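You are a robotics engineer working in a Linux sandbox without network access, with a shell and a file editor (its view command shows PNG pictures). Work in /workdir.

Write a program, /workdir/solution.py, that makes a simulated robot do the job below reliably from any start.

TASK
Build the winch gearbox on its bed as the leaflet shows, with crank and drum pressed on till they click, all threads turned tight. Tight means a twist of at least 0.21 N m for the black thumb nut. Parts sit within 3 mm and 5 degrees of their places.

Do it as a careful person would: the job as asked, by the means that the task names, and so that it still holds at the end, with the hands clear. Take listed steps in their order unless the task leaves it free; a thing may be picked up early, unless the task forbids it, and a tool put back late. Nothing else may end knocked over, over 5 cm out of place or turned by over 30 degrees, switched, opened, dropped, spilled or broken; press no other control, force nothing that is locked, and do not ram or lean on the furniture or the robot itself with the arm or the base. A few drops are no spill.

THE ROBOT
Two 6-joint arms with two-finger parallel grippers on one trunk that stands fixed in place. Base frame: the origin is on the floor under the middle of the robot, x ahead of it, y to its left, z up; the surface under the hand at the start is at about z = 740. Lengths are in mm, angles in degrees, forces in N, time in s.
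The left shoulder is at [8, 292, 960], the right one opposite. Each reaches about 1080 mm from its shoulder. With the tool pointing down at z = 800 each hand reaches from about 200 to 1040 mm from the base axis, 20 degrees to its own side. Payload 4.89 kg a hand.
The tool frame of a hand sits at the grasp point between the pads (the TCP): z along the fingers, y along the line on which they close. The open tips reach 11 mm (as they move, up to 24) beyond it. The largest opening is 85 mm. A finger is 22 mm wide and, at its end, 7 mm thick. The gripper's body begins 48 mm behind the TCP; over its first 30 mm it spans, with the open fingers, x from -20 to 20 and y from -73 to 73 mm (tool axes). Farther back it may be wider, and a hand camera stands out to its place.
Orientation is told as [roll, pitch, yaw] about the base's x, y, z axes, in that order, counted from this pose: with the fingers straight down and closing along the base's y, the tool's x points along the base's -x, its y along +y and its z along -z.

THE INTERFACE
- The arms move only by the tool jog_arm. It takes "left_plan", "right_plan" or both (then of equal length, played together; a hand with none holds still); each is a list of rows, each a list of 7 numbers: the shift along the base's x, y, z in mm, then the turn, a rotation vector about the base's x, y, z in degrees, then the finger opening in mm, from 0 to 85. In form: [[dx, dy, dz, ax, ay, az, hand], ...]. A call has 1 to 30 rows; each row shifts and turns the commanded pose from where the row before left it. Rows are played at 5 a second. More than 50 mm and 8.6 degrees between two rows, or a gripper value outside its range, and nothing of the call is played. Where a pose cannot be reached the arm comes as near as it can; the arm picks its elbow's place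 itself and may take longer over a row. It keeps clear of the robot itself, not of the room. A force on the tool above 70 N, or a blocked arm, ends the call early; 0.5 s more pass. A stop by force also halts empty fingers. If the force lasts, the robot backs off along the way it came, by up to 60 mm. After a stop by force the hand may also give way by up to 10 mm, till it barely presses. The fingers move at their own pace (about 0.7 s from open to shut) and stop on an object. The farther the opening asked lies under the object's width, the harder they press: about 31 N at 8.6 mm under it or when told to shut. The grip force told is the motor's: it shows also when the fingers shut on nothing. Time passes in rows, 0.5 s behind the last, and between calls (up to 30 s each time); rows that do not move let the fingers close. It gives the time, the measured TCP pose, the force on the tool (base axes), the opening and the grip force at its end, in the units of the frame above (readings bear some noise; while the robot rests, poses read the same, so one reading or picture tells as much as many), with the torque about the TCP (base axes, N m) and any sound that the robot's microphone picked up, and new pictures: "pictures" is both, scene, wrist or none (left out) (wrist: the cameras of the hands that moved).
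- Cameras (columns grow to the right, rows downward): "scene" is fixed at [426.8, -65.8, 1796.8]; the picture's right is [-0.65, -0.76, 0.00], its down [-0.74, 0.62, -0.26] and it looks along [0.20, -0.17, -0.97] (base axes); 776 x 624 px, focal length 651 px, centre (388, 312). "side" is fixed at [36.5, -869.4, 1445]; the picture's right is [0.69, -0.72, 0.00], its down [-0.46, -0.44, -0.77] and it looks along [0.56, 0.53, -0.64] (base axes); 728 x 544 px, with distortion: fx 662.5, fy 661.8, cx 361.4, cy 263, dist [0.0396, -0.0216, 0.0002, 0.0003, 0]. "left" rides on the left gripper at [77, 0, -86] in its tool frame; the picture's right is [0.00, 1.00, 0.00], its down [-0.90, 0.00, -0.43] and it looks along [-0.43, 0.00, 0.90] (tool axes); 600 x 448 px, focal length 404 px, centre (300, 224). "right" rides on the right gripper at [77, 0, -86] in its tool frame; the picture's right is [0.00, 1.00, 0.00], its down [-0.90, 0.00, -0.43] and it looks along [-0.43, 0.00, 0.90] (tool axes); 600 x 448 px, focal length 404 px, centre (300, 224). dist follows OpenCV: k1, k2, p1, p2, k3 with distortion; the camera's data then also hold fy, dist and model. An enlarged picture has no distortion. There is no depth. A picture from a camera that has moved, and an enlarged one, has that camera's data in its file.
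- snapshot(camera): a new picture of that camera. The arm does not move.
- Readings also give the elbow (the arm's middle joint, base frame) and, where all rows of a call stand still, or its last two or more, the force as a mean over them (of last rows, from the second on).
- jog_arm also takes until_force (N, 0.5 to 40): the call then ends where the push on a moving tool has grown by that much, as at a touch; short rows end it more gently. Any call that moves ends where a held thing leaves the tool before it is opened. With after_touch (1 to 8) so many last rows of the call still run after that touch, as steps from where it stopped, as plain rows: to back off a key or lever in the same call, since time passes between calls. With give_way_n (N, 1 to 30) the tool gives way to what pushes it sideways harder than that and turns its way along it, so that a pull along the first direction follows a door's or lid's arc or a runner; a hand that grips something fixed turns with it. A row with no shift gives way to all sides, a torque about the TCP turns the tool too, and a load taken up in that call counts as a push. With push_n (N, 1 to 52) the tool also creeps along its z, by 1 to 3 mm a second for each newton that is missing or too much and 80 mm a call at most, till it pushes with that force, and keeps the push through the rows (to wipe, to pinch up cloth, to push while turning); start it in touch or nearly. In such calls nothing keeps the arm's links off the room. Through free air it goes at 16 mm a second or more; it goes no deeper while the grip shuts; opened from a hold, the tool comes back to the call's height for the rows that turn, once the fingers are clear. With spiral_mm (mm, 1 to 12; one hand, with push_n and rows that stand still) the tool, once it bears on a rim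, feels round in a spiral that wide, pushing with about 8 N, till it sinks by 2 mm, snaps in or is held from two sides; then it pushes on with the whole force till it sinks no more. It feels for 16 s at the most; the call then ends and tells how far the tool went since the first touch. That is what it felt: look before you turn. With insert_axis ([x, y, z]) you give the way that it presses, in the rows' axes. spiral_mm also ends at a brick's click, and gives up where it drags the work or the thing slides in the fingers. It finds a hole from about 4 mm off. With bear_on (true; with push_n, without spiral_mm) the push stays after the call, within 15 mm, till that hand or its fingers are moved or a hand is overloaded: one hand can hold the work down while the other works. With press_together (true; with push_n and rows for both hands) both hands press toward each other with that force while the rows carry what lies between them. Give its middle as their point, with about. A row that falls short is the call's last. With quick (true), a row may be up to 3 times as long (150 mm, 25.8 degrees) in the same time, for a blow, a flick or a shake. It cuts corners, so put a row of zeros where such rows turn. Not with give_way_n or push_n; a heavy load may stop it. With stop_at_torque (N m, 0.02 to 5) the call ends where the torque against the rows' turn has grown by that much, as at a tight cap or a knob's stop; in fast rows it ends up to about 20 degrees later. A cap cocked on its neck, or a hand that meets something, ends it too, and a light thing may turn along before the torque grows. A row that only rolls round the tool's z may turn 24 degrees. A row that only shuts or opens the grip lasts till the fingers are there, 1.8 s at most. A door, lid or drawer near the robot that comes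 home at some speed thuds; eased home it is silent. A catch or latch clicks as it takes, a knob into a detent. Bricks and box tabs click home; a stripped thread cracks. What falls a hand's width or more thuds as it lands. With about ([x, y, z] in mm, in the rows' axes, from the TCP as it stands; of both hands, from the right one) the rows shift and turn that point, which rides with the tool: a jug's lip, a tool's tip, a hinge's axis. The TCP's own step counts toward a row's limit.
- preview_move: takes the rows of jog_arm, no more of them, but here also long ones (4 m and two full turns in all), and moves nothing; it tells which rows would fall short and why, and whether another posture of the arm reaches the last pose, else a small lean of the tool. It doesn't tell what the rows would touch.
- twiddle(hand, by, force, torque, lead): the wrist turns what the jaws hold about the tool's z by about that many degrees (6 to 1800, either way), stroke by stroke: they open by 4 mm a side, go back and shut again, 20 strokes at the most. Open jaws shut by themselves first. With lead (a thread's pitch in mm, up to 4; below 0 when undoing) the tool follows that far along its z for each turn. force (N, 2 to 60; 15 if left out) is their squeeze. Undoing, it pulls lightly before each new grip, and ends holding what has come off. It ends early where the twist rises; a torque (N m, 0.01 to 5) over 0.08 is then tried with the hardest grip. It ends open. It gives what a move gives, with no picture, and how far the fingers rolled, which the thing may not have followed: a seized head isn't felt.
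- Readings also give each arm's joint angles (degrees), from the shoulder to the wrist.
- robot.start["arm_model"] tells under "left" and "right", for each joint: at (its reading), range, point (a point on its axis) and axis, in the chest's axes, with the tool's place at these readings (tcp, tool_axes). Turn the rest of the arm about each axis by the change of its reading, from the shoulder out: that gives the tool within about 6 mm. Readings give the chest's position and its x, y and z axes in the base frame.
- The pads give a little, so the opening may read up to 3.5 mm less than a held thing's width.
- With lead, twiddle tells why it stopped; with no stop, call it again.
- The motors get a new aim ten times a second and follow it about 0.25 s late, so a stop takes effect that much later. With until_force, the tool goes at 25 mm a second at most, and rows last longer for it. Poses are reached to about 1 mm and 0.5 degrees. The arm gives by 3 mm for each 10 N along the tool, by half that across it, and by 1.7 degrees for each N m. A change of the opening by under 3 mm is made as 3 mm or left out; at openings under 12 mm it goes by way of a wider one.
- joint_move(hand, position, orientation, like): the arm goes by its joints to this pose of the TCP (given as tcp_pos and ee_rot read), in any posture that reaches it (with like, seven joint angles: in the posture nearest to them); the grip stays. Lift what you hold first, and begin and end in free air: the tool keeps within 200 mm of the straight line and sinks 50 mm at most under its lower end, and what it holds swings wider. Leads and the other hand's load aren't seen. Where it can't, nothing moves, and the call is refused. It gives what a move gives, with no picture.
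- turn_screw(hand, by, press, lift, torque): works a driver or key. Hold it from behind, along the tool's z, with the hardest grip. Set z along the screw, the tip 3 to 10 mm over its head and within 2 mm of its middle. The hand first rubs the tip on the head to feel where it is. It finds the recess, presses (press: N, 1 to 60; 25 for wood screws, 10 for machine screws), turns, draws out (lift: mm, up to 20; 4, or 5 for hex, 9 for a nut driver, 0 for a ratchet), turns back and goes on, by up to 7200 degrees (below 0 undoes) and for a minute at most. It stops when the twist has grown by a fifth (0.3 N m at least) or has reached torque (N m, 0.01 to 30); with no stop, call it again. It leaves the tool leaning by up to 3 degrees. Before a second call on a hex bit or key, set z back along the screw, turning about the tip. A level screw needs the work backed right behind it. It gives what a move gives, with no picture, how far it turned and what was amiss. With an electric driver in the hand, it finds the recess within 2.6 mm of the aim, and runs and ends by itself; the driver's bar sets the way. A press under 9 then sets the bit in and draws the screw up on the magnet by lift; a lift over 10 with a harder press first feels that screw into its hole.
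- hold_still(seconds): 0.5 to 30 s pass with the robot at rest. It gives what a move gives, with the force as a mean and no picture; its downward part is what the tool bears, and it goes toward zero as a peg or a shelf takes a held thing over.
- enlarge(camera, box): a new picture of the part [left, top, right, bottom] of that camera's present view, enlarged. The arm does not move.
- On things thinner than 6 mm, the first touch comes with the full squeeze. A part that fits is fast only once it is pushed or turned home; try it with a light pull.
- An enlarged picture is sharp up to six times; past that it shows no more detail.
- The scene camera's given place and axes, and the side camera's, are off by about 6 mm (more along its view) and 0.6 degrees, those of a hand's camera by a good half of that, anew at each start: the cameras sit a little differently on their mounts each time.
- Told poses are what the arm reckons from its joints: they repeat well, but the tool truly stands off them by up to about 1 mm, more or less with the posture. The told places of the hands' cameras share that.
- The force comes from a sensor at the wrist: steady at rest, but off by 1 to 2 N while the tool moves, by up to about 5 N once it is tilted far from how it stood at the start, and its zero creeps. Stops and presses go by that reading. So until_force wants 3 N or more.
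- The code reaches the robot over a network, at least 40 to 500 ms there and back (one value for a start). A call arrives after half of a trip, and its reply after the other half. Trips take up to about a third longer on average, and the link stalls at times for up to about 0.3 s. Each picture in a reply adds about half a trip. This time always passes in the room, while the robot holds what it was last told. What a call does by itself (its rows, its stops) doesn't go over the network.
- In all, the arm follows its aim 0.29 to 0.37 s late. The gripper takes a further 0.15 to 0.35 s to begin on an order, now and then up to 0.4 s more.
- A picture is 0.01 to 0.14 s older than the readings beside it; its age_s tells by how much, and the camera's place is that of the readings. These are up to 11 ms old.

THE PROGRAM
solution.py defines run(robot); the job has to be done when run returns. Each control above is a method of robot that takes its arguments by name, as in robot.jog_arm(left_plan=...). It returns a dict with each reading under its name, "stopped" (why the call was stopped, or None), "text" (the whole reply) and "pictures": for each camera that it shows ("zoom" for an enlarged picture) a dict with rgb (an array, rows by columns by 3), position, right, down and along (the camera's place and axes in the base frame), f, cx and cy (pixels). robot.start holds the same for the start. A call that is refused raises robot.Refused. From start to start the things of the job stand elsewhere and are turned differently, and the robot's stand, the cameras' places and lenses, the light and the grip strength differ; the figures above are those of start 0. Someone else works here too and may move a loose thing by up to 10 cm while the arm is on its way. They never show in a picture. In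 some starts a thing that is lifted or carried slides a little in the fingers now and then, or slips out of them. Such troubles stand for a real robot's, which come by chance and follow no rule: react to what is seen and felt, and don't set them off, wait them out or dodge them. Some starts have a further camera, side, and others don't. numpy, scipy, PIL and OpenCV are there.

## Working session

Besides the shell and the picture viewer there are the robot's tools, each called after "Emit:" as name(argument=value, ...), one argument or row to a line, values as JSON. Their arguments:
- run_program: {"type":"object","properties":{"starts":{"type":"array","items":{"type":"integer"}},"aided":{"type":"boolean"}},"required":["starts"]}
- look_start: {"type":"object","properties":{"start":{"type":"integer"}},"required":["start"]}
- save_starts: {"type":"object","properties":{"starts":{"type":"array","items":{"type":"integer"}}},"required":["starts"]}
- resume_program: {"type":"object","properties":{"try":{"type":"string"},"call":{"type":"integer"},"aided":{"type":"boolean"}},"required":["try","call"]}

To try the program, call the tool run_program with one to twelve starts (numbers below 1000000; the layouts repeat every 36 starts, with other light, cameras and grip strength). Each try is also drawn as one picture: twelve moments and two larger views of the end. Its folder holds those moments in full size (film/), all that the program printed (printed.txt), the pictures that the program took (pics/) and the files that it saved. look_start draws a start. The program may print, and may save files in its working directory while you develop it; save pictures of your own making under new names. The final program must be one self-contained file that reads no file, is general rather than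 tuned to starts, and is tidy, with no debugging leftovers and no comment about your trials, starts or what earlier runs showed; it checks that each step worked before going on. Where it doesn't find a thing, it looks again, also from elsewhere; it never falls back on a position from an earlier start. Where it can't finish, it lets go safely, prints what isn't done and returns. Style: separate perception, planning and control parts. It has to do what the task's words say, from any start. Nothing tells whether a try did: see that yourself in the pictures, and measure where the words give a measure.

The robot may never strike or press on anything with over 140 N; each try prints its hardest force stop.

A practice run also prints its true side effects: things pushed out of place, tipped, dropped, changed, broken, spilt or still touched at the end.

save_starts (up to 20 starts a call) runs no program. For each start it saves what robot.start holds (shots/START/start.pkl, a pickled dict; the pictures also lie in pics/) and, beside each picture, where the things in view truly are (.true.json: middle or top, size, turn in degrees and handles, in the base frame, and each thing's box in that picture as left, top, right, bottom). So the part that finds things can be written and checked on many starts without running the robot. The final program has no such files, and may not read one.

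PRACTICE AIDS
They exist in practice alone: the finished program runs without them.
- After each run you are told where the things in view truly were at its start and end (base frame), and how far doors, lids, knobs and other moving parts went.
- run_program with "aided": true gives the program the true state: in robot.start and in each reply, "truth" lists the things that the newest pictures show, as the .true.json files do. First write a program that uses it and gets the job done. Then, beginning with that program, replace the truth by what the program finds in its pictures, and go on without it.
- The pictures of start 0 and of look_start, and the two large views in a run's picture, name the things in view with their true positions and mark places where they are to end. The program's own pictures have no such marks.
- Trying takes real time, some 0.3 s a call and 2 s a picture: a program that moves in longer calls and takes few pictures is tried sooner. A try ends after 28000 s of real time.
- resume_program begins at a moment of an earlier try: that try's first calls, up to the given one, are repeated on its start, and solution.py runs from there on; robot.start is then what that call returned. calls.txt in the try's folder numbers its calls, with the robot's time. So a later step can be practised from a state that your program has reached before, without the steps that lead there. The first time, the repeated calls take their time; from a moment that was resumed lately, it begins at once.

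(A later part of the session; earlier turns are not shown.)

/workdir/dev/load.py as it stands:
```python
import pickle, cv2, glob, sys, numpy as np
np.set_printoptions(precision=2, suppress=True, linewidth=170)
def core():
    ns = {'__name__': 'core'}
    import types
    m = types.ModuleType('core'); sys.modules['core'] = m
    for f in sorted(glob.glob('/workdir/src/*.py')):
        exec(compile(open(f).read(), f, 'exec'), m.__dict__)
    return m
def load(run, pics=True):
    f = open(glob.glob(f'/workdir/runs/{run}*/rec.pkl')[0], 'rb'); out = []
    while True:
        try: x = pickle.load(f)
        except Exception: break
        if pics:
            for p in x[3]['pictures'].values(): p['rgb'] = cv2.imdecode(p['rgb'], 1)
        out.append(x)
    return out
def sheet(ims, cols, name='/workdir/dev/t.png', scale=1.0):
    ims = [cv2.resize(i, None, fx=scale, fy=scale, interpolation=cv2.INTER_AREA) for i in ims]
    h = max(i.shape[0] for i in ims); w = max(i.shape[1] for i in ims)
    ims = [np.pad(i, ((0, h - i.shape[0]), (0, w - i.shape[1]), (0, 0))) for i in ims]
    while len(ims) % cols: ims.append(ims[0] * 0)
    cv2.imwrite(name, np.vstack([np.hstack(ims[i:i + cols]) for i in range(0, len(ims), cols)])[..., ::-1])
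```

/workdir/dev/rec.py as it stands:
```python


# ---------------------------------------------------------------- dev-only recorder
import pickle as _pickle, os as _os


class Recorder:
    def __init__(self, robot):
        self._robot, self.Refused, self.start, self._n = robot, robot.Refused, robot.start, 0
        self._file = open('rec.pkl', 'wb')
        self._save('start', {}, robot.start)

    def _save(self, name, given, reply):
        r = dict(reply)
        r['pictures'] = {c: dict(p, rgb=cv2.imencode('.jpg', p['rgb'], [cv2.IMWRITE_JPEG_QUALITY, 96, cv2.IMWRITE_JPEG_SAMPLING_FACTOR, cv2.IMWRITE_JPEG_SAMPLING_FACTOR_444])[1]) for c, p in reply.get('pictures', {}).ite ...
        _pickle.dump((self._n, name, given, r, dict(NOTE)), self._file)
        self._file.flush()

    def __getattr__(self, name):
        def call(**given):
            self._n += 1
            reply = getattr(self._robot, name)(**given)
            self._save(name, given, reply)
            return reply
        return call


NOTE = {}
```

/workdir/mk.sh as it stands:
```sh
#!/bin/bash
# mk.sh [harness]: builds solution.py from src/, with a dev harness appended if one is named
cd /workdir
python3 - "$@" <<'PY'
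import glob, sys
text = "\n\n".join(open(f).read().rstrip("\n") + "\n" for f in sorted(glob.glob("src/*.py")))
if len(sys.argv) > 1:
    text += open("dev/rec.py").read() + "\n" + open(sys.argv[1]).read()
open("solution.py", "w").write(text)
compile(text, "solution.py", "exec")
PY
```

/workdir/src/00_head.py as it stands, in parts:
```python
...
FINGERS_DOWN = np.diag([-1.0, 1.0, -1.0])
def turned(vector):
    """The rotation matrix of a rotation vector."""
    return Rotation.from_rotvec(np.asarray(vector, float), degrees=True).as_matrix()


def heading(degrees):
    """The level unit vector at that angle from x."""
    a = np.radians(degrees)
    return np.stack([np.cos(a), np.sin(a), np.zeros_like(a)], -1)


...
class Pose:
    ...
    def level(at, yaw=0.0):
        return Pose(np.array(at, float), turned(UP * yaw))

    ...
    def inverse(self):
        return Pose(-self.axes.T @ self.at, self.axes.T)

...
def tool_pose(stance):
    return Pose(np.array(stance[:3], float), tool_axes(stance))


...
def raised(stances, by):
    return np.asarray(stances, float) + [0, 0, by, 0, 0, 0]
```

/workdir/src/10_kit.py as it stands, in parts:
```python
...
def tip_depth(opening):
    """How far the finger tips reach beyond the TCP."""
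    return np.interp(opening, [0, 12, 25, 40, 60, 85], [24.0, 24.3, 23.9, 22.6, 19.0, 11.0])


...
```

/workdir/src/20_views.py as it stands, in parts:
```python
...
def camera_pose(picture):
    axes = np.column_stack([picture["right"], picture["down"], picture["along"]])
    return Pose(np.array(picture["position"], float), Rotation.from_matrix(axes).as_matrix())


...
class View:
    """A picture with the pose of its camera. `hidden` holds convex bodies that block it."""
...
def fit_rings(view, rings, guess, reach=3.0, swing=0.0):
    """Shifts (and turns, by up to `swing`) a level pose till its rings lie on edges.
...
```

View /workdir/start0/pics/000_scene.png

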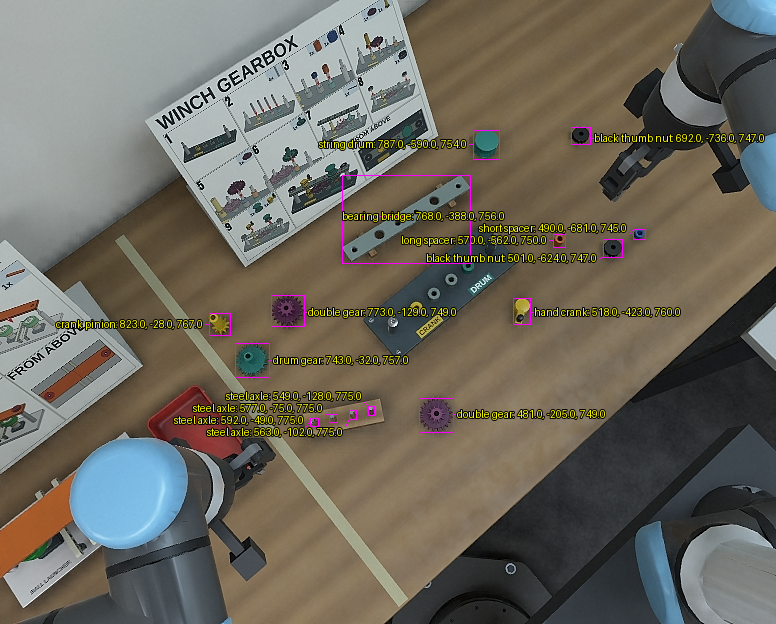

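View /workdir/dev/parts.png

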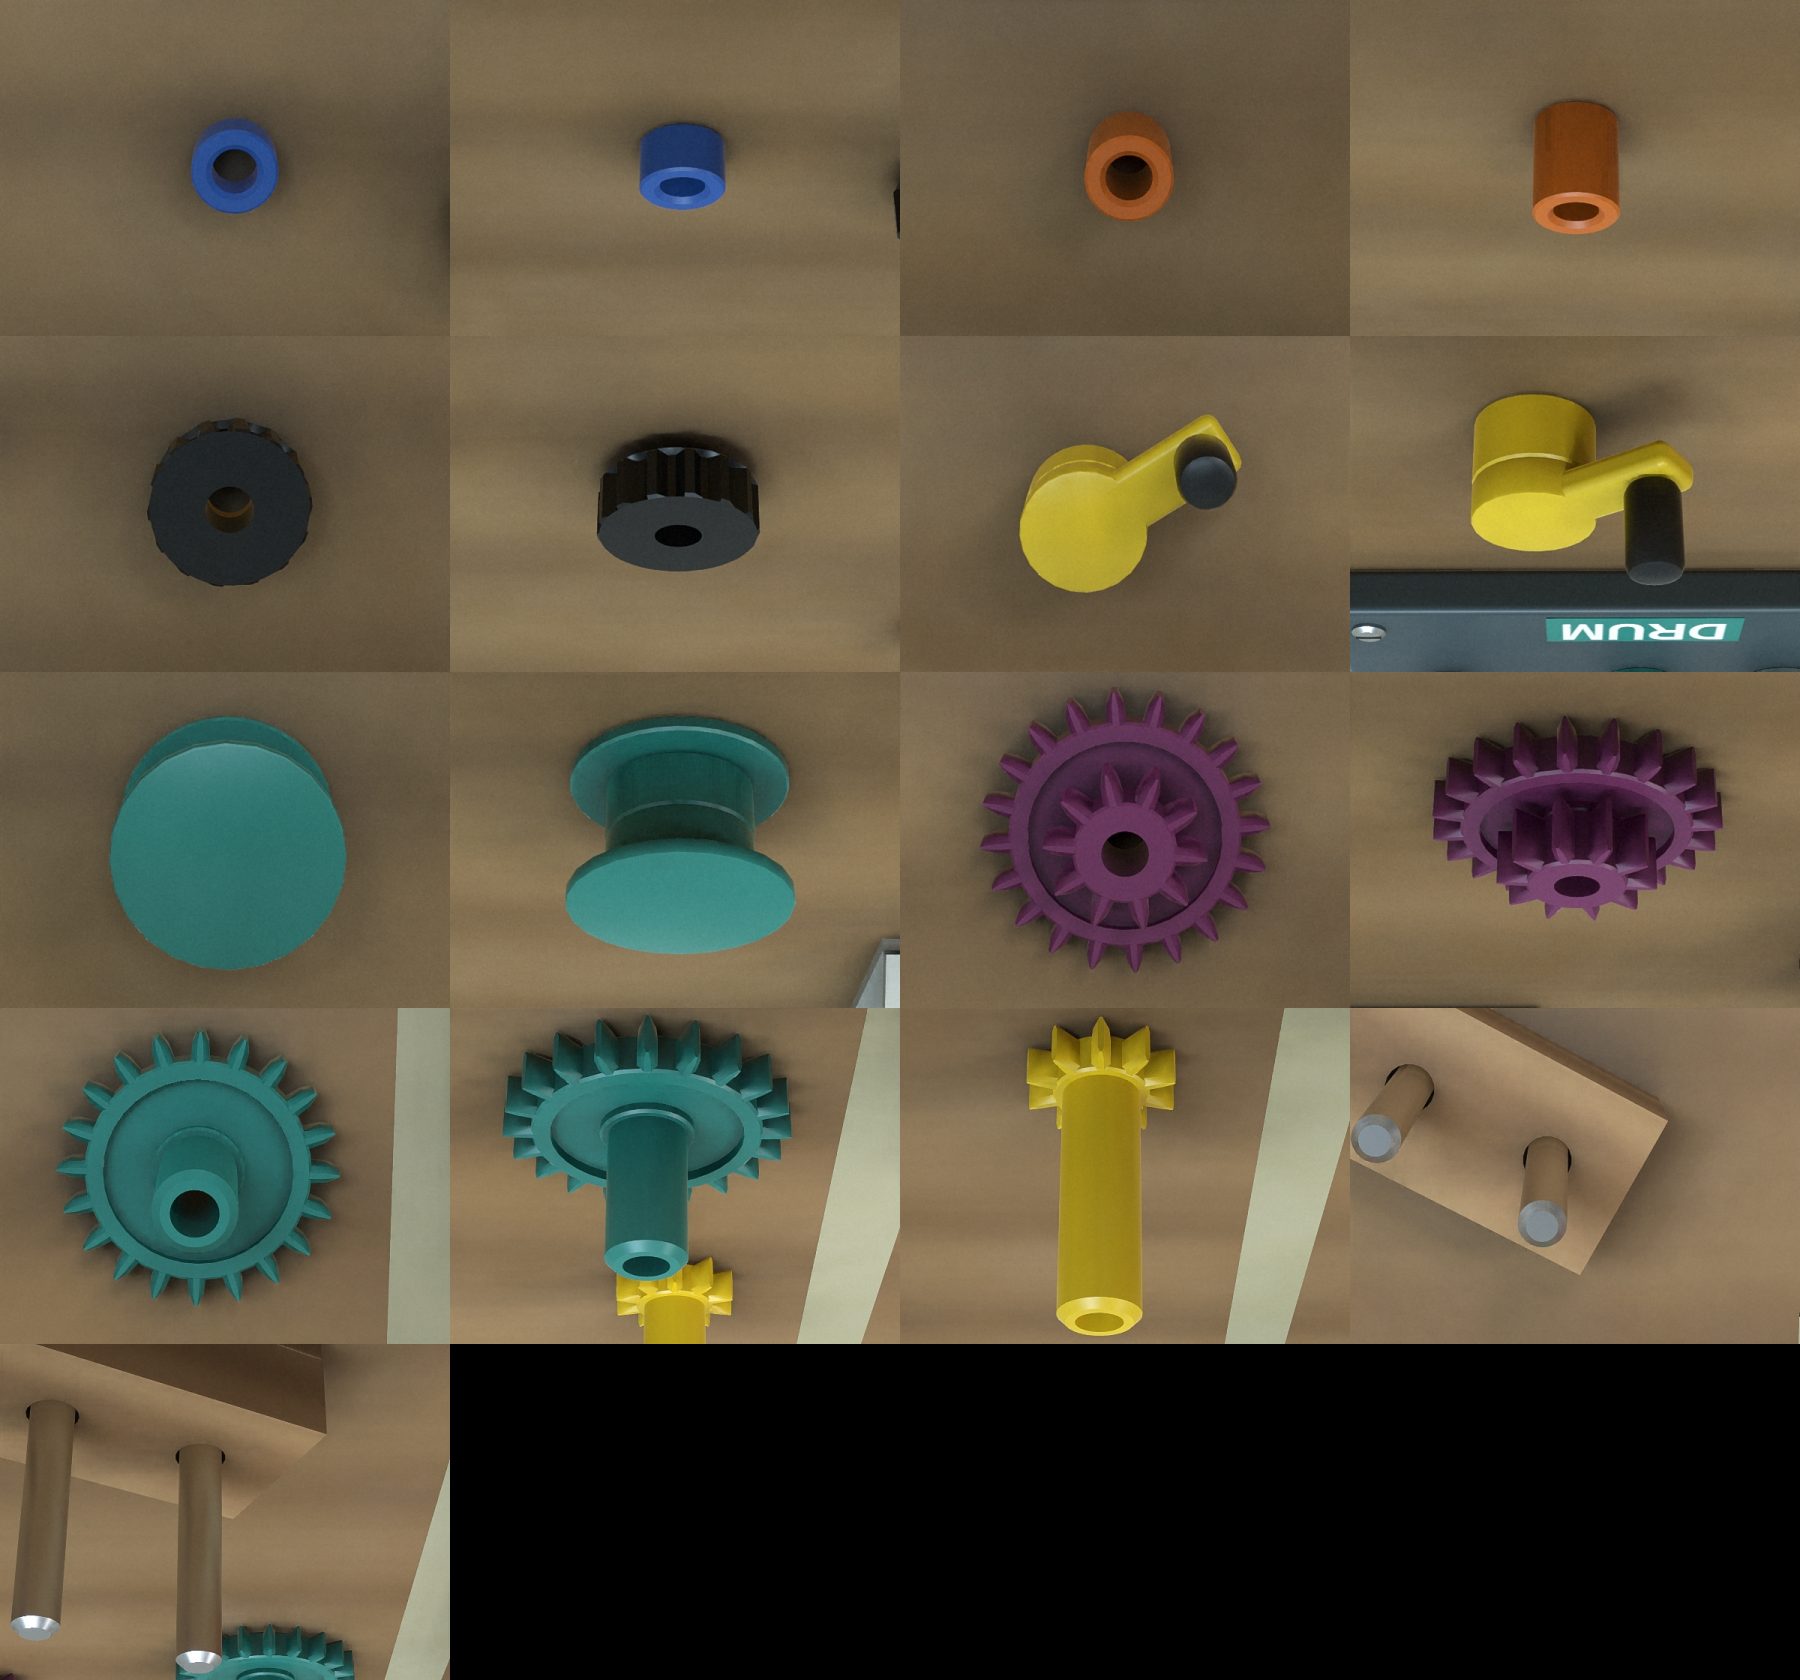

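```bash
cd /workdir && cat dev/geo.py dev/t_geo.py; python3 - <<'E'
import json,glob
t=json.load(open(glob.glob('shots/0/pics/*scene*.true.json')[0])) if glob.glob('shots/0/pics/*scene*.true.json') else None
print(glob.glob('shots/0/**',recursive=True))
print(json.dumps(t)[:5000])
E
```

```text
import numpy as np
def ray(p,u,v):
    d=p['along']+p['right']*(u-p['cx'])/p['f']+p['down']*(v-p['cy'])/p['f']
    return p['position'], d/np.linalg.norm(d)
def tri(rays):
    A=np.zeros((3,3));b=np.zeros(3)
    for o,d in rays:
        M=np.eye(3)-np.outer(d,d);A+=M;b+=M@o
    return np.linalg.solve(A,b)
def onz(p,u,v,z):
    o,d=ray(p,u,v); return o+d*(z-o[2])/d[2]
def proj(p,X):
    d=np.asarray(X,float)-p['position']
    return np.stack([p['cx']+p['f']*(d@p['right'])/(d@p['along']), p['cy']+p['f']*(d@p['down'])/(d@p['along'])],-1)
import cv2
def ortho(p,z,x0=200,x1=1350,y0=-850,y1=550,s=2.0):
    xs=np.arange(x1,x0,-s); ys=np.arange(y1,y0,-s)
    X,Y=np.meshgrid(xs,ys,indexing='ij')
    uv=proj(p,np.stack([X,Y,np.full_like(X,z)],-1)).astype(np.float32)
    return cv2.remap(p['rgb'],uv[...,0]-.5,uv[...,1]-.5,cv2.INTER_LINEAR)
import sys; sys.path.insert(0,'dev')
from load import *
c=core(); globals().update({k:v for k,v in c.__dict__.items() if not k.startswith('__')})
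import pickle
from scipy.ndimage import maximum_filter
o=pickle.load(open('runs/007_start0/out.pkl','rb')); x=pickle.load(open('dev/cal009.pkl','rb'))[0]
corr=Pose(x[:3],turned(x[3:6]))
P={'short spacer':((490,-681),10,4.3,9),'long spacer':((570,-562),20,4.3,9),'black thumb nut':((501,-624),14,4.3,16),'hand crank':((524.5,-432),22,11.5,13),
'string drum':((787,-590),28,21,22),'double gear':((481,-205),19,4.3,28),'drum gear':((743,-32),35,4.3,28),'crank pinion':((823,-28),55,4.3,16),'steel axle':((592,-49),65,2.8,5),'bed':((632.4,-369.1),30,5.5,11)}
for n,(xy,h,r,rmax) in P.items():
    vs=[View(o[k],camera_pose(o[k])@corr,np.ones(3)) for k in ([(n,0),(n,1)] if n!='bed' else [('bed',0,1),('bed',1,1)]) if k in o]
    cs=[fit_rings(v,[(0,0,r)],Pose.level([*xy,740+h]),reach=7 if 'gear' in n or 'pin' in n or 'axle' in n or 'crank' in n else 3)[0].at for v in vs]
    rs=np.arange(2,rmax,.1); zs=np.arange(-h-1,1.6,.2)
    nrm=circle(1.,count=48)
    tot=0
    for v,cc in zip(vs,cs):
        pts=(rs[:,None,None,None]*nrm[None,None]+zs[None,:,None,None]*UP+cc).reshape(-1,48,3)
        im=v.smooth(.1*v.scale(cc))
        st=np.linalg.norm(v.sample(im,pts+.15*nrm)-v.sample(im,pts-.15*nrm),axis=-1)
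        tot=tot+np.sqrt(st+.01).mean(-1).reshape(len(rs),len(zs))
    pk=np.argwhere((tot==maximum_filter(tot,(9,9))))
    pk=sorted(pk,key=lambda k:-tot[tuple(k)])[:7]
    print(n,[cc.round(2) for cc in cs]); print('    ',' '.join(f'(r{rs[i]:.1f} z{zs[j]+h:.1f} s{tot[i,j]/len(vs):.2f})' for i,j in pk))
['shots/0/', 'shots/0/start.pkl', 'shots/0/pics', 'shots/0/pics/000_scene.png', 'shots/0/pics/000_left.json', 'shots/0/pics/000_left.png', 'shots/0/pics/000_side.true.json', 'shots/0/pics/000_scene.json', 'shots/0/pics/000_scene.true.json', 'shots/0/pics/000_right.true.json', 'shots/0/pics/000_right.png', 'shots/0/pics/000_left.true.json', 'shots/0/pics/000_side.json', 'shots/0/pics/000_right.json', 'shots/0/pics/000_side.png']
{"time_s": 0.0, "things": [{"name": "steel axle", "centre": [592.0, -49.0, 775.0], "size": [8.0, 8.0, 60.0], "yaw": -119.0, "tilt": 0, "foot_top_z": [745.0, 805.0], "box": [310, 418, 318, 426]}, {"name": "steel axle", "centre": [577.0, -75.0, 775.0], "size": [8.0, 8.0, 60.0], "yaw": -119.0, "tilt": 0, "foot_top_z": [745.0, 805.0], "box": [329, 414, 337, 422]}, {"name": "steel axle", "centre": [563.0, -102.0, 775.0], "size": [8.0, 8.0, 60.0], "yaw": -119.0, "tilt": 0, "foot_top_z": [745.0, 805.0], "box": [349, 410, 356, 419]}, {"name": "steel axle", "centre": [549.0, -128.0, 775.0], "size": [8.0, 8.0, 60.0], "yaw": -119.0, "tilt": 0, "foot_top_z": [745.0, 805.0], "box": [368, 406, 374, 415]}, {"name": "short spacer", "centre": [490.0, -681.0, 745.0], "size": [16.0, 16.0, 10.0], "yaw": 144.0, "tilt": 0, "foot_top_z": [740.0, 750.0], "box": [633, 229, 645, 239]}, {"name": "long spacer", "centre": [570.0, -562.0, 750.0], "size": [16.0, 16.0, 20.0], "yaw": -104.0, "tilt": 0, "foot_top_z": [740.0, 760.0], "box": [553, 234, 565, 247]}, {"name": "crank pinion",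 "centre": [823.0, -28.0, 767.0], "size": [30.0, 28.0, 55.0], "yaw": -109.0, "tilt": 0, "foot_top_z": [740.0, 795.0], "box": [209, 313, 230, 335]}, {"name": "double gear", "centre": [481.0, -205.0, 749.0], "size": [54.0, 54.0, 19.0], "yaw": 157.0, "tilt": 0, "foot_top_z": [740.0, 759.0], "box": [419, 398, 453, 432]}, {"name": "double gear", "centre": [773.0, -129.0, 749.0], "size": [54.0, 54.0, 19.0], "yaw": -67.0, "tilt": 0, "foot_top_z": [740.0, 759.0], "box": [271, 295, 304, 326]}, {"name": "drum gear", "centre": [743.0, -32.0, 757.0], "size": [54.0, 54.0, 35.0], "yaw": -10.0, "tilt": 0, "foot_top_z": [740.0, 775.0], "box": [235, 343, 269, 377]}, {"name": "bearing bridge", "centre": [768.0, -388.0, 756.0], "size": [248.0, 30.0, 8.0], "yaw": -96.0, "tilt": 0, "foot_top_z": [752.0, 760.0], "box": [342, 175, 470, 263]}, {"name": "black thumb nut", "centre": [501.0, -624.0, 747.0], "size": [30.0, 30.0, 14.0], "yaw": -153.0, "tilt": 0, "foot_top_z": [740.0, 754.0], "box": [603, 239, 622, 257]}, {"name": "black thumb nut", "centre": [692.0, -736.0, 747.0], "size": [30.0, 30.0, 14.0], "yaw": -21.0, "tilt": 0, "foot_top_z": [740.0, 754.0], "box": [571, 127, 590, 144]}, {"name": "hand crank", "centre": [518.0, -423.0, 760.0], "size": [44.0, 24.0, 40.0], "yaw": 123.0, "tilt": 0, "foot_top_z": [740.0, 780.0], "box": [513, 298, 530, 324]}, {"name": "string drum", "centre": [787.0, -590.0, 754.0], "size": [42.0, 42.0, 28.0], "yaw": 1.0, "tilt": 0, "foot_top_z": [740.0, 768.0], "box": [473, 130, 499, 159]}, {"name": "red thumb nut", "centre": [717.0, 210.0, 855.0], "size": [30.0, 30.0, 14.0], "yaw": -90.0, "tilt": 0, "foot_top_z": [848.0, 862.0]}]}
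```

```bash
cd /workdir && cat > dev/h_phys.py <<'E'
CAL = _pickle.loads(%r)
class A:
    def __init__(s, robot, hand):
        s.robot, s.hand, s.r, s.opening = robot, hand, robot.start, 85.
    def get(s, n): return np.array(s.r[f'{s.hand}_{n}'], float)
    @property
    def stance(s): return np.append(s.get('tcp_pos'), s.get('ee_rot'))
    def jog(s, rows, **k):
        s.r = s.robot.jog_arm(**{s.hand + '_plan': [[float(v) for v in r] for r in rows]}, **k); return s.r
    def go(s, *way, opening=None, pace=1., **k):
        if opening is not None: s.opening = opening
        way = np.array([s.stance, *way], float)
        cost = np.maximum(np.linalg.norm(np.diff(way[:, :3], axis=0), axis=1) / 45, np.linalg.norm(np.diff(way[:, 3:], axis=0), axis=1) / 8) / pace
        S = np.r_[0, np.cumsum(cost + 1e-9)]
        n = 1
        while True:
            steps = np.minimum(np.minimum(np.arange(1, n + 1), np.arange(n, 0, -1)) / 3, 1)
            if steps.sum() >= S[-1]: break
            n += 1
        at = np.r_[0, np.cumsum(steps)] / steps.sum() * S[-1]
        P = [tool_pose([np.interp(a, S, way[:, i]) for i in range(6)]) for a in at]
        rows = [[*(b.at - a.at), *Rotation.from_matrix(b.axes @ a.axes.T).as_rotvec(degrees=True), s.opening] for a, b in zip(P, P[1:])] + [[0] * 6 + [s.opening]]
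        for i in range(0, len(rows), 30):
            s.jog(rows[i:i + 30], **k)
            if s.r['stopped']: break
        return s.r
    def grip(s, opening):
        s.opening = opening
        return s.jog([[0] * 6 + [opening]] * 1)
    def say(s, tag):
        print(f"{s.robot._n} {tag}: {s.stance.round(1)} F{s.get('ft_force').round(1)} M{s.get('moment').round(2)} w{s.get('width'):.1f} g{s.get('finger_force'):.0f}", (s.r.get('stopped') or '')[:70], s.r.get('sound') or '')

def run(robot):
    np.set_printoptions(suppress=True, linewidth=200)
    robot = Recorder(robot)
    T = robot.start['truth']
    x = CAL[0]
    corr = Pose(x[:3], turned(x[3:6])); table = x[8] - 30
    bed = Pose.level([x[6], x[7], table], x[9])
    L, R = A(robot, 'left'), A(robot, 'right')
    L.go([420, 450, 1120, 0, 0, 0]); R.r = L.r
    def look(box=None):
        p = robot.enlarge(camera='right', box=box or [150, 112, 450, 336])['pictures']['zoom']
        return View(p, camera_pose(p) @ corr, np.ones(3))
    def truth(name, near):
        r = robot.snapshot(camera='scene'); 
        r = robot.jog_arm(right_plan=[[0] * 6 + [R.opening]], pictures='both')
        c = [t for t in r['truth'] if t['name'] == name]
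        return min(c, key=lambda t: np.linalg.norm(np.array(t['centre']) - near)) if c else None
    def inhand(name):
        r = robot.jog_arm(right_plan=[[0] * 6 + [R.opening]], pictures='wrist'); R.r = r
        c = [t for t in r['truth'] if t['name'] == name]
        if c:
            t = min(c, key=lambda t: np.linalg.norm(np.array(t['centre']) - R.stance[:3]))
            print('    truth', t['centre'], 'rel', (t['centre'] - R.stance[:3]).round(1), 'yaw', t['yaw'], 'tilt', t['tilt'])
    def pick(kind, name, c, foot, yaw=0, pyaw=0, rings=None):
        NOTE['tag'] = name
        R.go([*R.stance[:2], max(R.stance[2], 900), *R.stance[3:]], [*c[:2], 900, 0, 0, yaw], [*c[:2], foot + kind.height + 60, 0, 0, yaw], opening=min(kind.width + 24, 85))
        r = robot.jog_arm(right_plan=[[0] * 6 + [R.opening]], pictures='both')
        t = min([t for t in r['truth'] if t['name'] == name], key=lambda t: np.linalg.norm(np.array(t['centre'][:2]) - c[:2]))
        c2 = np.array(t['centre'][:2])
        if kind is CRANK: c2 = c2 - 10 * heading(float(t['yaw']))[:2]
        if np.linalg.norm(c2 - c[:2]) > 8:
            print('MOVED', name, c, c2); return pick(kind, name, c2, foot, yaw if kind is not BRIDGE else t['yaw'] + 90, t['yaw'])
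        v = look(None if kind is not BRIDGE else [0, 0, 600, 448])
        pose, sup = fit_rings(v, rings or kind.rings, Pose.level([*c2, foot], pyaw), reach=3, swing=3 if kind.period else 0)
        print('pick', name, pose.at.round(2), round(pose.yaw, 2), 'sup', round(sup, 2))
        if kind is BRIDGE: yaw = pose.yaw + 90
        z = foot + kind.tips + tip_depth(kind.width)
        R.go([*pose.at[:2], z + 25, 0, 0, yaw]); R.go([*pose.at[:2], z, 0, 0, yaw], until_force=8); R.say(' down')
        hold = tool_pose(R.stance).inverse() @ pose
        hold.at[1] = 0
        R.grip(0); R.say(' shut')
        R.go(raised(R.stance, 30), pace=.4); R.go([*R.stance[:2], 900, *R.stance[3:]]); inhand(name)
        return hold
    def over(hold, target, yaw, above):
        tool = Pose.level([0, 0, 0], yaw) @ Pose(np.zeros(3), FINGERS_DOWN)
        st = np.array([*(target - tool(hold.at)), 0, 0, yaw])
        R.go([*st[:2], max(900, st[2] + above + 15), 0, 0, yaw], raised(st, above + 15))
        return st
    def put(kind, name, hold, target, above, yaw=0, extra=3):
        st = over(hold, target, yaw, above)
        inhand(name); look([150, 170, 450, 394])
        R.go(raised(st, above + 3), pace=.4); R.say(' over')
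        R.go(raised(st, -extra), until_force=6); R.say(f' in (foot {(R.stance[2] - st[2] + target[2] - table):.1f} of {target[2] - table:.1f})')
        return st
    def release(kind, name):
        R.grip(min(kind.width + 14, 85)); R.go(raised(R.stance, 70), pace=.5); inhand(name)
    def where(name): return [t for t in T if t['name'] == name]
    for k, t in enumerate(where('steel axle')):
        hold = pick(AXLE, 'steel axle', np.array(t['centre']), table + 5, yaw=t['yaw'] + 90)
        put(AXLE, 'steel axle', hold, bed([SHAFTS[k], 0, 14]), 16, yaw=90, extra=8); release(AXLE, 'steel axle')
        r = robot.jog_arm(right_plan=[[0] * 6 + [R.opening]], pictures='scene')
    for kind, name, i, k, z in [(SHORT_SPACER, 'short spacer', 0, 2, 30), (LONG_SPACER, 'long spacer', 0, 3, 30), (PINION, 'crank pinion', 0, 0, 30), (DOUBLE_GEAR, 'double gear', 0, 1, 30), (DOUBLE_GEAR, 'double gear', 1, 2, 40), (DRUM_GEAR, 'drum gear', 0, 3, 50)]:
        hold = pick(kind, name, np.array(where(name)[i]['centre']), table)
        put(kind, name, hold, bed([SHAFTS[k], 0, z]), 74 - z, yaw=90); release(kind, name)
    R.go([bed.at[0], bed.at[1], 920, 0, 0, 0]); look([0, 0, 600, 448]); look()
E
python3 - <<'E'
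s=open('/workdir/dev/h_phys.py').read()
import pickle
cal={k:[float(a) for a in v] for k,v in pickle.load(open('/workdir/dev/cal009.pkl','rb')).items()}
s=s.replace("_pickle.loads(%r)","{k: np.array(v) for k, v in "+repr(cal)+".items()}")
open('/workdir/dev/h_phys.py','w').write(s)
print(cal[0])
E
./mk.sh dev/h_phys.py
```

```text
[0.1973229307493975, -0.25898688981078366, 2.8662496636957973, -0.02825241948431371, -0.2811208009193581, 0.1090240093487648, 632.4575516303843, -350.0330364818077, 770.0275017875933, -90.01147593387368, 38.146557267796]
```

Emit:
run_program(
  starts=[0],
  aided=true,
)

```text
start 0: the program ran to its end; ended at 308 s after 180 calls; force stops 0; side effects: none; picture: runs/010_start0/film.png
truly, at the start (base frame, mm): steel axle middle [592.0, -49.0, 775.0], turned -119.0 degrees; steel axle middle [577.0, -75.0, 775.0], turned -119.0 degrees; steel axle middle [563.0, -102.0, 775.0], turned -119.0 degrees; steel axle middle [549.0, -128.0, 775.0], turned -119.0 degrees; short spacer middle [490.0, -681.0, 745.0], turned 144.0 degrees; long spacer middle [570.0, -562.0, 750.0], turned -104.0 degrees; crank pinion middle [823.0, -28.0, 767.0], turned -109.0 degrees; double gear middle [481.0, -205.0, 749.0], turned 157.0 degrees; double gear middle [773.0, -129.0, 749.0], turned -67.0 degrees; drum gear middle [743.0, -32.0, 757.0], turned -10.0 degrees; bearing bridge middle [768.0, -388.0, 756.0], turned -96.0 degrees; black thumb nut middle [501.0, -624.0, 747.0], turned -153.0 degrees; black thumb nut middle [692.0, -736.0, 747.0], turned -21.0 degrees; hand crank middle [518.0, -423.0, 760.0], turned 123.0 degrees; string drum middle [787.0, -590.0, 754.0], turned 1.0 degrees; red thumb nut middle [717.0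, 210.0, 855.0], turned -90.0 degrees
truly, at the end (base frame, mm): steel axle middle [632.0, -292.0, 782.0], turned 12.0 degrees; steel axle middle [633.0, -331.0, 782.0], turned 11.0 degrees; steel axle middle [632.0, -370.0, 782.0], turned -10.0 degrees; steel axle middle [632.0, -407.0, 782.0], turned 1.0 degrees; short spacer middle [632.0, -369.0, 775.0], turned -127.0 degrees; long spacer middle [632.0, -407.0, 780.0], turned -14.0 degrees; crank pinion middle [633.0, -292.0, 797.0], turned -13.0 degrees; double gear middle [633.0, -331.0, 780.0], turned -113.0 degrees; double gear middle [632.0, -370.0, 796.0], turned 20.0 degrees; drum gear middle [633.0, -408.0, 809.0], turned 74.0 degrees; bearing bridge middle [768.0, -388.0, 756.0], turned -96.0 degrees; black thumb nut middle [501.0, -624.0, 747.0], turned -153.0 degrees; black thumb nut middle [692.0, -736.0, 747.0], turned -21.0 degrees; hand crank middle [518.0, -423.0, 760.0], turned 123.0 degrees; string drum middle [787.0, -590.0, 754.0], turned 1.0 degrees; bridge rest middle [768.0, -388.0, 746.0], turned -96.0 degrees
 0.01] w14.8 g31 stopped in row 4 (right hand): the force on the tool changed by as muc 
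    truth [632.0, -293.0, 797.0] rel [  0.    0.1 -95.4] yaw -18.0 tilt 0
pick double gear [ 481.75 -205.41  740.03] 0.0 sup 0.89
131  down: [ 481.6 -205.1  773.3    0.    -0.1   -0.2] F[-0.1  0.5  1.1] M[-0.06 -0.02  0.01] w52.8 g0  
132  shut: [ 481.7 -205.1  773.5    0.    -0.1   -0.2] F[-0.1  0.6  1.3] M[-0.09 -0.03  0.01] w29.6 g31  
    truth [481.0, -205.0, 876.0] rel [ -0.1   0.2 -24.3] yaw 157.0 tilt 0
    truth [633.0, -332.0, 839.0] rel [ -0.3  -0.4 -23.8] yaw -112.0 tilt 0
139  over: [ 632.5 -331.2  849.8   -0.2    0.    89.8] F[-0.1  0.5  0.9] M[-0.07 -0.01  0.  ] w29.6 g31  
140  in (foot 30.1 of 30.0): [ 632.4 -330.4  803.4    0.1    0.3   89.8] F[-0.1  1.1  2. ] M[-0.07  0.03  0.01] w29.6 g31 stopped in row 4 (right hand): the force on the tool changed by as muc 
    truth [632.0, -331.0, 779.0] rel [ -0.1  -0.8 -94.5] yaw -113.0 tilt 0
pick double gear [ 773.19 -128.94  740.03] 0.0 sup 0.89
148  down: [ 773.1 -128.4  774.1   -0.1   -0.1    0.3] F[0.  0.5 1.2] M[-0.06 -0.01  0.  ] w52.4 g0  
149  shut: [ 773.1 -128.4  774.2   -0.1   -0.1    0.3] F[0.  0.4 0.9] M[-0.05 -0.01 -0.01] w28.8 g31  
    truth [773.0, -129.0, 876.0] rel [ -0.5  -0.1 -24.4] yaw -67.0 tilt 0
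    truth [634.0, -369.0, 839.0] rel [  0.5  -0.7 -24.5] yaw 22.0 tilt 0
156  over: [ 632.  -369.5  850.7   -0.1   -0.2   90.2] F[-0.1  0.8  1.2] M[-0.12  0.    0.  ] w28.8 g30  
157  in (foot 46.1 of 40.0): [ 632.6 -369.8  820.2    0.     0.    90.2] F[-0.9  0.2  1.1] M[-0.17 -0.02 -0.01] w28.8 g30 stopped in row 3 (right hand): the force on the tool changed by as muc 
    truth [632.0, -370.0, 796.0] rel [  0.   -0.7 -95.1] yaw 22.0 tilt 4
pick drum gear [743.44 -32.56 740.03] 0.0 sup 0.8
165  down: [744.  -32.8 775.4   0.1  -0.1   0.4] F[-0.4  0.8  1.5] M[-0.12 -0.06 -0.01] w39.6 g0  
166  shut: [744.  -32.8 775.4   0.1  -0.1   0.4] F[-0.3  0.5  1.5] M[-0.08 -0.04  0.  ] w14.8 g31  
    truth [743.0, -33.0, 882.0] rel [ -0.5  -0.3 -18.4] yaw -11.0 tilt 0
    truth [633.0, -408.0, 850.0] rel [  0.4  -1.  -14.8] yaw 75.0 tilt 0
173  over: [ 632.6 -407.1  852.1   -0.1    0.1   90.2] F[0.  0.6 1.2] M[-0.08  0.   -0.01] w14.4 g31  
174  in (foot 49.3 of 50.0): [ 632.7 -406.7  824.7    0.     0.    89.7] F[-0.5  0.8  2.5] M[-0.08 -0.04 -0.01] w14.4 g31 stopped in row 3 (right hand): the force on the tool changed by as muc 
    truth [633.0, -408.0, 809.0] rel [  0.2  -1.  -85.6] yaw 74.0 tilt 3
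```

```bash
cd /workdir && cut -c1-150 runs/010_start0/printed.txt | head -62; ls runs/010_start0/pics | tail -12
```

```text
pick steel axle [592.53 -49.16 745.03] 0.0 sup 0.76
6  down: [593.  -49.1 801.9   0.1   0.  -29.2] F[0.1 0.4 0.8] M[-0.04  0.01  0.01] w31.6 g0  
7  shut: [593.  -49.1 801.9   0.1  -0.1 -29.2] F[-0.1  0.3  0.8] M[-0.05  0.01  0.01] w8.0 g31  
    truth [592.0, -49.0, 873.0] rel [ -0.4   0.3 -26.5] yaw -119.0 tilt 0
    truth [634.0, -293.0, 815.0] rel [  0.6  -1.3 -26.7] yaw 1.0 tilt 0
14  over: [ 632.4 -292.6  829.7   -0.2    0.1   90.1] F[0.2 0.2 0.4] M[-0.03  0.03  0.  ] w8.0 g30  
15  in (foot 27.6 of 14.0): [ 632.4 -292.1  824.5    0.2   -0.3   90.1] F[ 0.2  0.3 -0.1] M[-0.03  0.02  0.  ] w8.0 g31 stopped in row 2 (right hand):
    truth [632.0, -293.0, 782.0] rel [  -0.3   -0.8 -111.9] yaw 8.0 tilt 0
pick steel axle [578.34 -75.12 745.03] 0.0 sup 0.71
24  down: [578.7 -74.9 801.5  -0.2   0.  -29. ] F[0.2 0.4 1.1] M[-0.04  0.02  0.  ] w31.6 g0  
25  shut: [578.8 -74.9 801.5  -0.2   0.  -29. ] F[0.4 0.4 1.4] M[-0.07  0.04  0.  ] w8.0 g31  
    truth [577.0, -75.0, 873.0] rel [ -1.4   0.2 -27. ] yaw -118.0 tilt 0
    truth [633.0, -331.0, 815.0] rel [  0.1  -1.  -26.3] yaw 1.0 tilt 0
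32  over: [ 633.4 -330.5  829.3    0.3   -0.1   90.2] F[-0.1  0.2  0.4] M[-0.01 -0.01  0.01] w8.0 g31  
33  in (foot 28.4 of 14.0): [ 633.3 -330.7  824.9    0.3   -0.2   90.2] F[-0.2  1.5  0.7] M[-0.04  0.01 -0.01] w8.0 g30 stopped in row 2 (right hand):
    truth [632.0, -331.0, 782.0] rel [  -0.5   -0.7 -112.3] yaw 9.0 tilt 0
pick steel axle [ 563.81 -101.22  745.03] 0.0 sup 0.75
42  down: [ 563.7 -101.3  800.7   -0.1    0.4  -29.1] F[0.1 0.2 0.9] M[-0.02  0.01  0.02] w31.6 g0  
43  shut: [ 563.6 -101.4  800.8    0.4    0.3  -29.1] F[-0.4 -0.1  0.7] M[-0.02 -0.03  0.01] w8.0 g31  
    truth [563.0, -102.0, 874.0] rel [ -0.1   0.  -26.2] yaw -119.0 tilt 0
    truth [633.0, -369.0, 815.0] rel [  0.4   0.3 -25.6] yaw 1.0 tilt 0
50  over: [ 632.6 -369.1  828.9    0.    -0.1   89.9] F[-0.7  1.   0.7] M[-0.14 -0.09  0.01] w8.0 g31  
51  in (foot 12.3 of 14.0): [ 632.1 -368.8  808.     0.    -0.1   89.9] F[0.1 1.2 1.2] M[-0.06 -0.05  0.  ] w8.0 g31 stopped in row 3 (right hand): th
    truth [632.0, -369.0, 782.0] rel [  0.3  -0.3 -95.8] yaw 0.0 tilt 0
pick steel axle [ 549.34 -127.56  745.03] 0.0 sup 0.78
60  down: [ 549.3 -127.7  801.3    0.4    0.3  -28.8] F[0.1 0.2 0.9] M[-0.04  0.02 -0.01] w31.6 g0  
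61  shut: [ 549.3 -127.8  801.3    0.4    0.3  -28.8] F[-0.2 -0.1  0.9] M[-0.03 -0.01 -0.02] w8.0 g31  
    truth [548.0, -127.0, 874.0] rel [ -0.8   0.8 -25.9] yaw -117.0 tilt 0
    truth [634.0, -408.0, 815.0] rel [  0.1  -0.2 -26.4] yaw 1.0 tilt 1
68  over: [ 632.9 -407.   829.4    0.2   -0.2   90.1] F[-0.1  0.4  0.8] M[-0.05 -0.01 -0.01] w8.0 g31  
69  in (foot 12.1 of 14.0): [ 632.  -406.8  808.4   -0.3   -0.2   90.1] F[0.3 1.2 2.2] M[-0.02 -0.03  0.  ] w8.0 g31 stopped in row 3 (right hand): th
    truth [632.0, -407.0, 782.0] rel [  0.4  -0.5 -95.8] yaw 2.0 tilt 0
MOVED short spacer [ 490. -681.  745.] [ 456. -747.]
pick short spacer [ 456.38 -747.31  740.03] 143.0 sup 0.72
80  down: [ 456.3 -747.   766.     0.     0.    -0.4] F[-0.2  0.7  0.5] M[-0.1  -0.02  0.01] w40.4 g0  
81  shut: [ 456.3 -747.   765.9    0.     0.    -0.4] F[-0.2  0.7  0.7] M[-0.1  -0.02  0.01] w15.6 g31  
    truth [456.0, -747.0, 879.0] rel [ -0.3   0.  -21. ] yaw 143.0 tilt 0
    truth [632.0, -371.0, 833.0] rel [  0.2  -1.  -21.8] yaw -127.0 tilt 0
88  over: [ 632.5 -369.1  843.     0.1    0.3   90. ] F[0.1 0.7 1.3] M[-0.1   0.02  0.  ] w15.6 g31  
89  in (foot 30.0 of 30.0): [ 632.4 -368.5  796.    -0.2   -0.1   90. ] F[0.3 0.7 1.3] M[-0.07  0.03  0.  ] w15.6 g31 stopped in row 4 (right hand): t
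    truth [632.0, -369.0, 775.0] rel [ -0.5  -0.4 -90.9] yaw -127.0 tilt 0
pick long spacer [ 570.16 -562.5   740.03] 0.0 sup 0.72
97  down: [ 570.5 -562.4  766.4    0.3    0.4   -0.4] F[0.  0.6 0.9] M[-0.07 -0.01  0.  ] w39.6 g0  
98  shut: [ 570.5 -562.4  766.4    0.3    0.4   -0.4] F[-0.3  0.5  1.1] M[-0.05 -0.06  0.  ] w15.6 g31  
    truth [569.0, -562.0, 883.0] rel [ -0.7   0.1 -16.9] yaw -104.0 tilt 0
    truth [633.0, -407.0, 839.0] rel [  0.   -0.3 -16.5] yaw -14.0 tilt 1
105  over: [ 631.9 -407.4  843.5   -0.1   -0.2   90.1] F[-0.2  0.2  0.8] M[-0.02 -0.03  0.01] w15.6 g30  
106  in (foot 29.8 of 30.0): [ 632.4 -406.7  796.2    0.2    0.1   90.1] F[0.2 0.6 1.8] M[-0.02 -0.01  0.01] w15.6 g31 stopped in row 4 (right hand): 
    truth [632.0, -407.0, 780.0] rel [  0.   -0.2 -85.9] yaw -14.0 tilt 0
pick crank pinion [823.5  -27.69 740.03] 0.0 sup 0.72
114  down: [822.8 -27.1 792.3   0.2   0.2   0. ] F[-0.4  0.4  0.3] M[-0.04 -0.06  0.  ] w39.2 g0  
115  shut: [822.8 -27.1 792.4   0.2   0.2   0. ] F[0.  0.3 1. ] M[-0.04 -0.01 -0.01] w14.8 g31  
    truth [823.0, -28.0, 875.0] rel [ -0.3  -0.2 -24.9] yaw -108.0 tilt 0
    truth [632.0, -294.0, 856.0] rel [ -0.2   0.3 -25.3] yaw -18.0 tilt 0
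122  over: [ 632.9 -293.4  869.3    0.1   -0.2   89.9] F[0.  0.2 1. ] M[-0.02  0.    0.01] w14.8 g31  
123  in (foot 30.0 of 30.0): [ 632.3 -293.1  822.3   -0.2    0.2   90.4] F[0.1 0.6 1.4] M[-0.02  0.    0.01] w14.8 g31 stopped in row 4 (right hand): 
    truth [632.0, -293.0, 797.0] rel [  0.    0.1 -95.4] yaw -18.0 tilt 0
pick double gear [ 481.75 -205.41  740.03] 0.0 sup 0.89
131  down: [ 481.6 -205.1  773.3    0.    -0.1   -0.2] F[-0.1  0.5  1.1] M[-0.06 -0.02  0.01] w52.8 g0  
132  shut: [ 481.7 -205.1  773.5    0.    -0.1   -0.2] F[-0.1  0.6  1.3] M[-0.09 -0.03  0.01] w29.6 g31  
    truth [481.0, -205.0, 876.0] rel [ -0.1   0.2 -24.3] yaw 157.0 tilt 0
    truth [633.0, -332.0, 839.0] rel [ -0.3  -0.4 -23.8] yaw -112.0 tilt 0
192_right.json
192_right.png
194_right.json
194_right.png
196_zoom.json
196_zoom.png
201_right.json
201_right.png
203_zoom.json
203_zoom.png
204_zoom.json
204_zoom.png
```

```bash
cd /workdir && python3 - <<'E'
import sys; sys.path.insert(0,'dev')
from load import *
L=load('010')
z=[(x[0],x[4].get('tag'),x[3]['pictures']['zoom']['rgb']) for x in L if 'zoom' in x[3]['pictures']]
print([(a,b) for a,b,_ in z])
sheet([z[i][2] for i in (0,1,7,8,9,11,13,15,17,19,20,21)],3)
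E
```

```text
[(4, 'steel axle'), (13, 'steel axle'), (22, 'steel axle'), (31, 'steel axle'), (40, 'steel axle'), (49, 'steel axle'), (58, 'steel axle'), (67, 'steel axle'), (78, 'short spacer'), (87, 'short spacer'), (95, 'long spacer'), (104, 'long spacer'), (112, 'crank pinion'), (121, 'crank pinion'), (129, 'double gear'), (138, 'double gear'), (146, 'double gear'), (155, 'double gear'), (163, 'drum gear'), (172, 'drum gear'), (179, 'drum gear'), (180, 'drum gear')]
```

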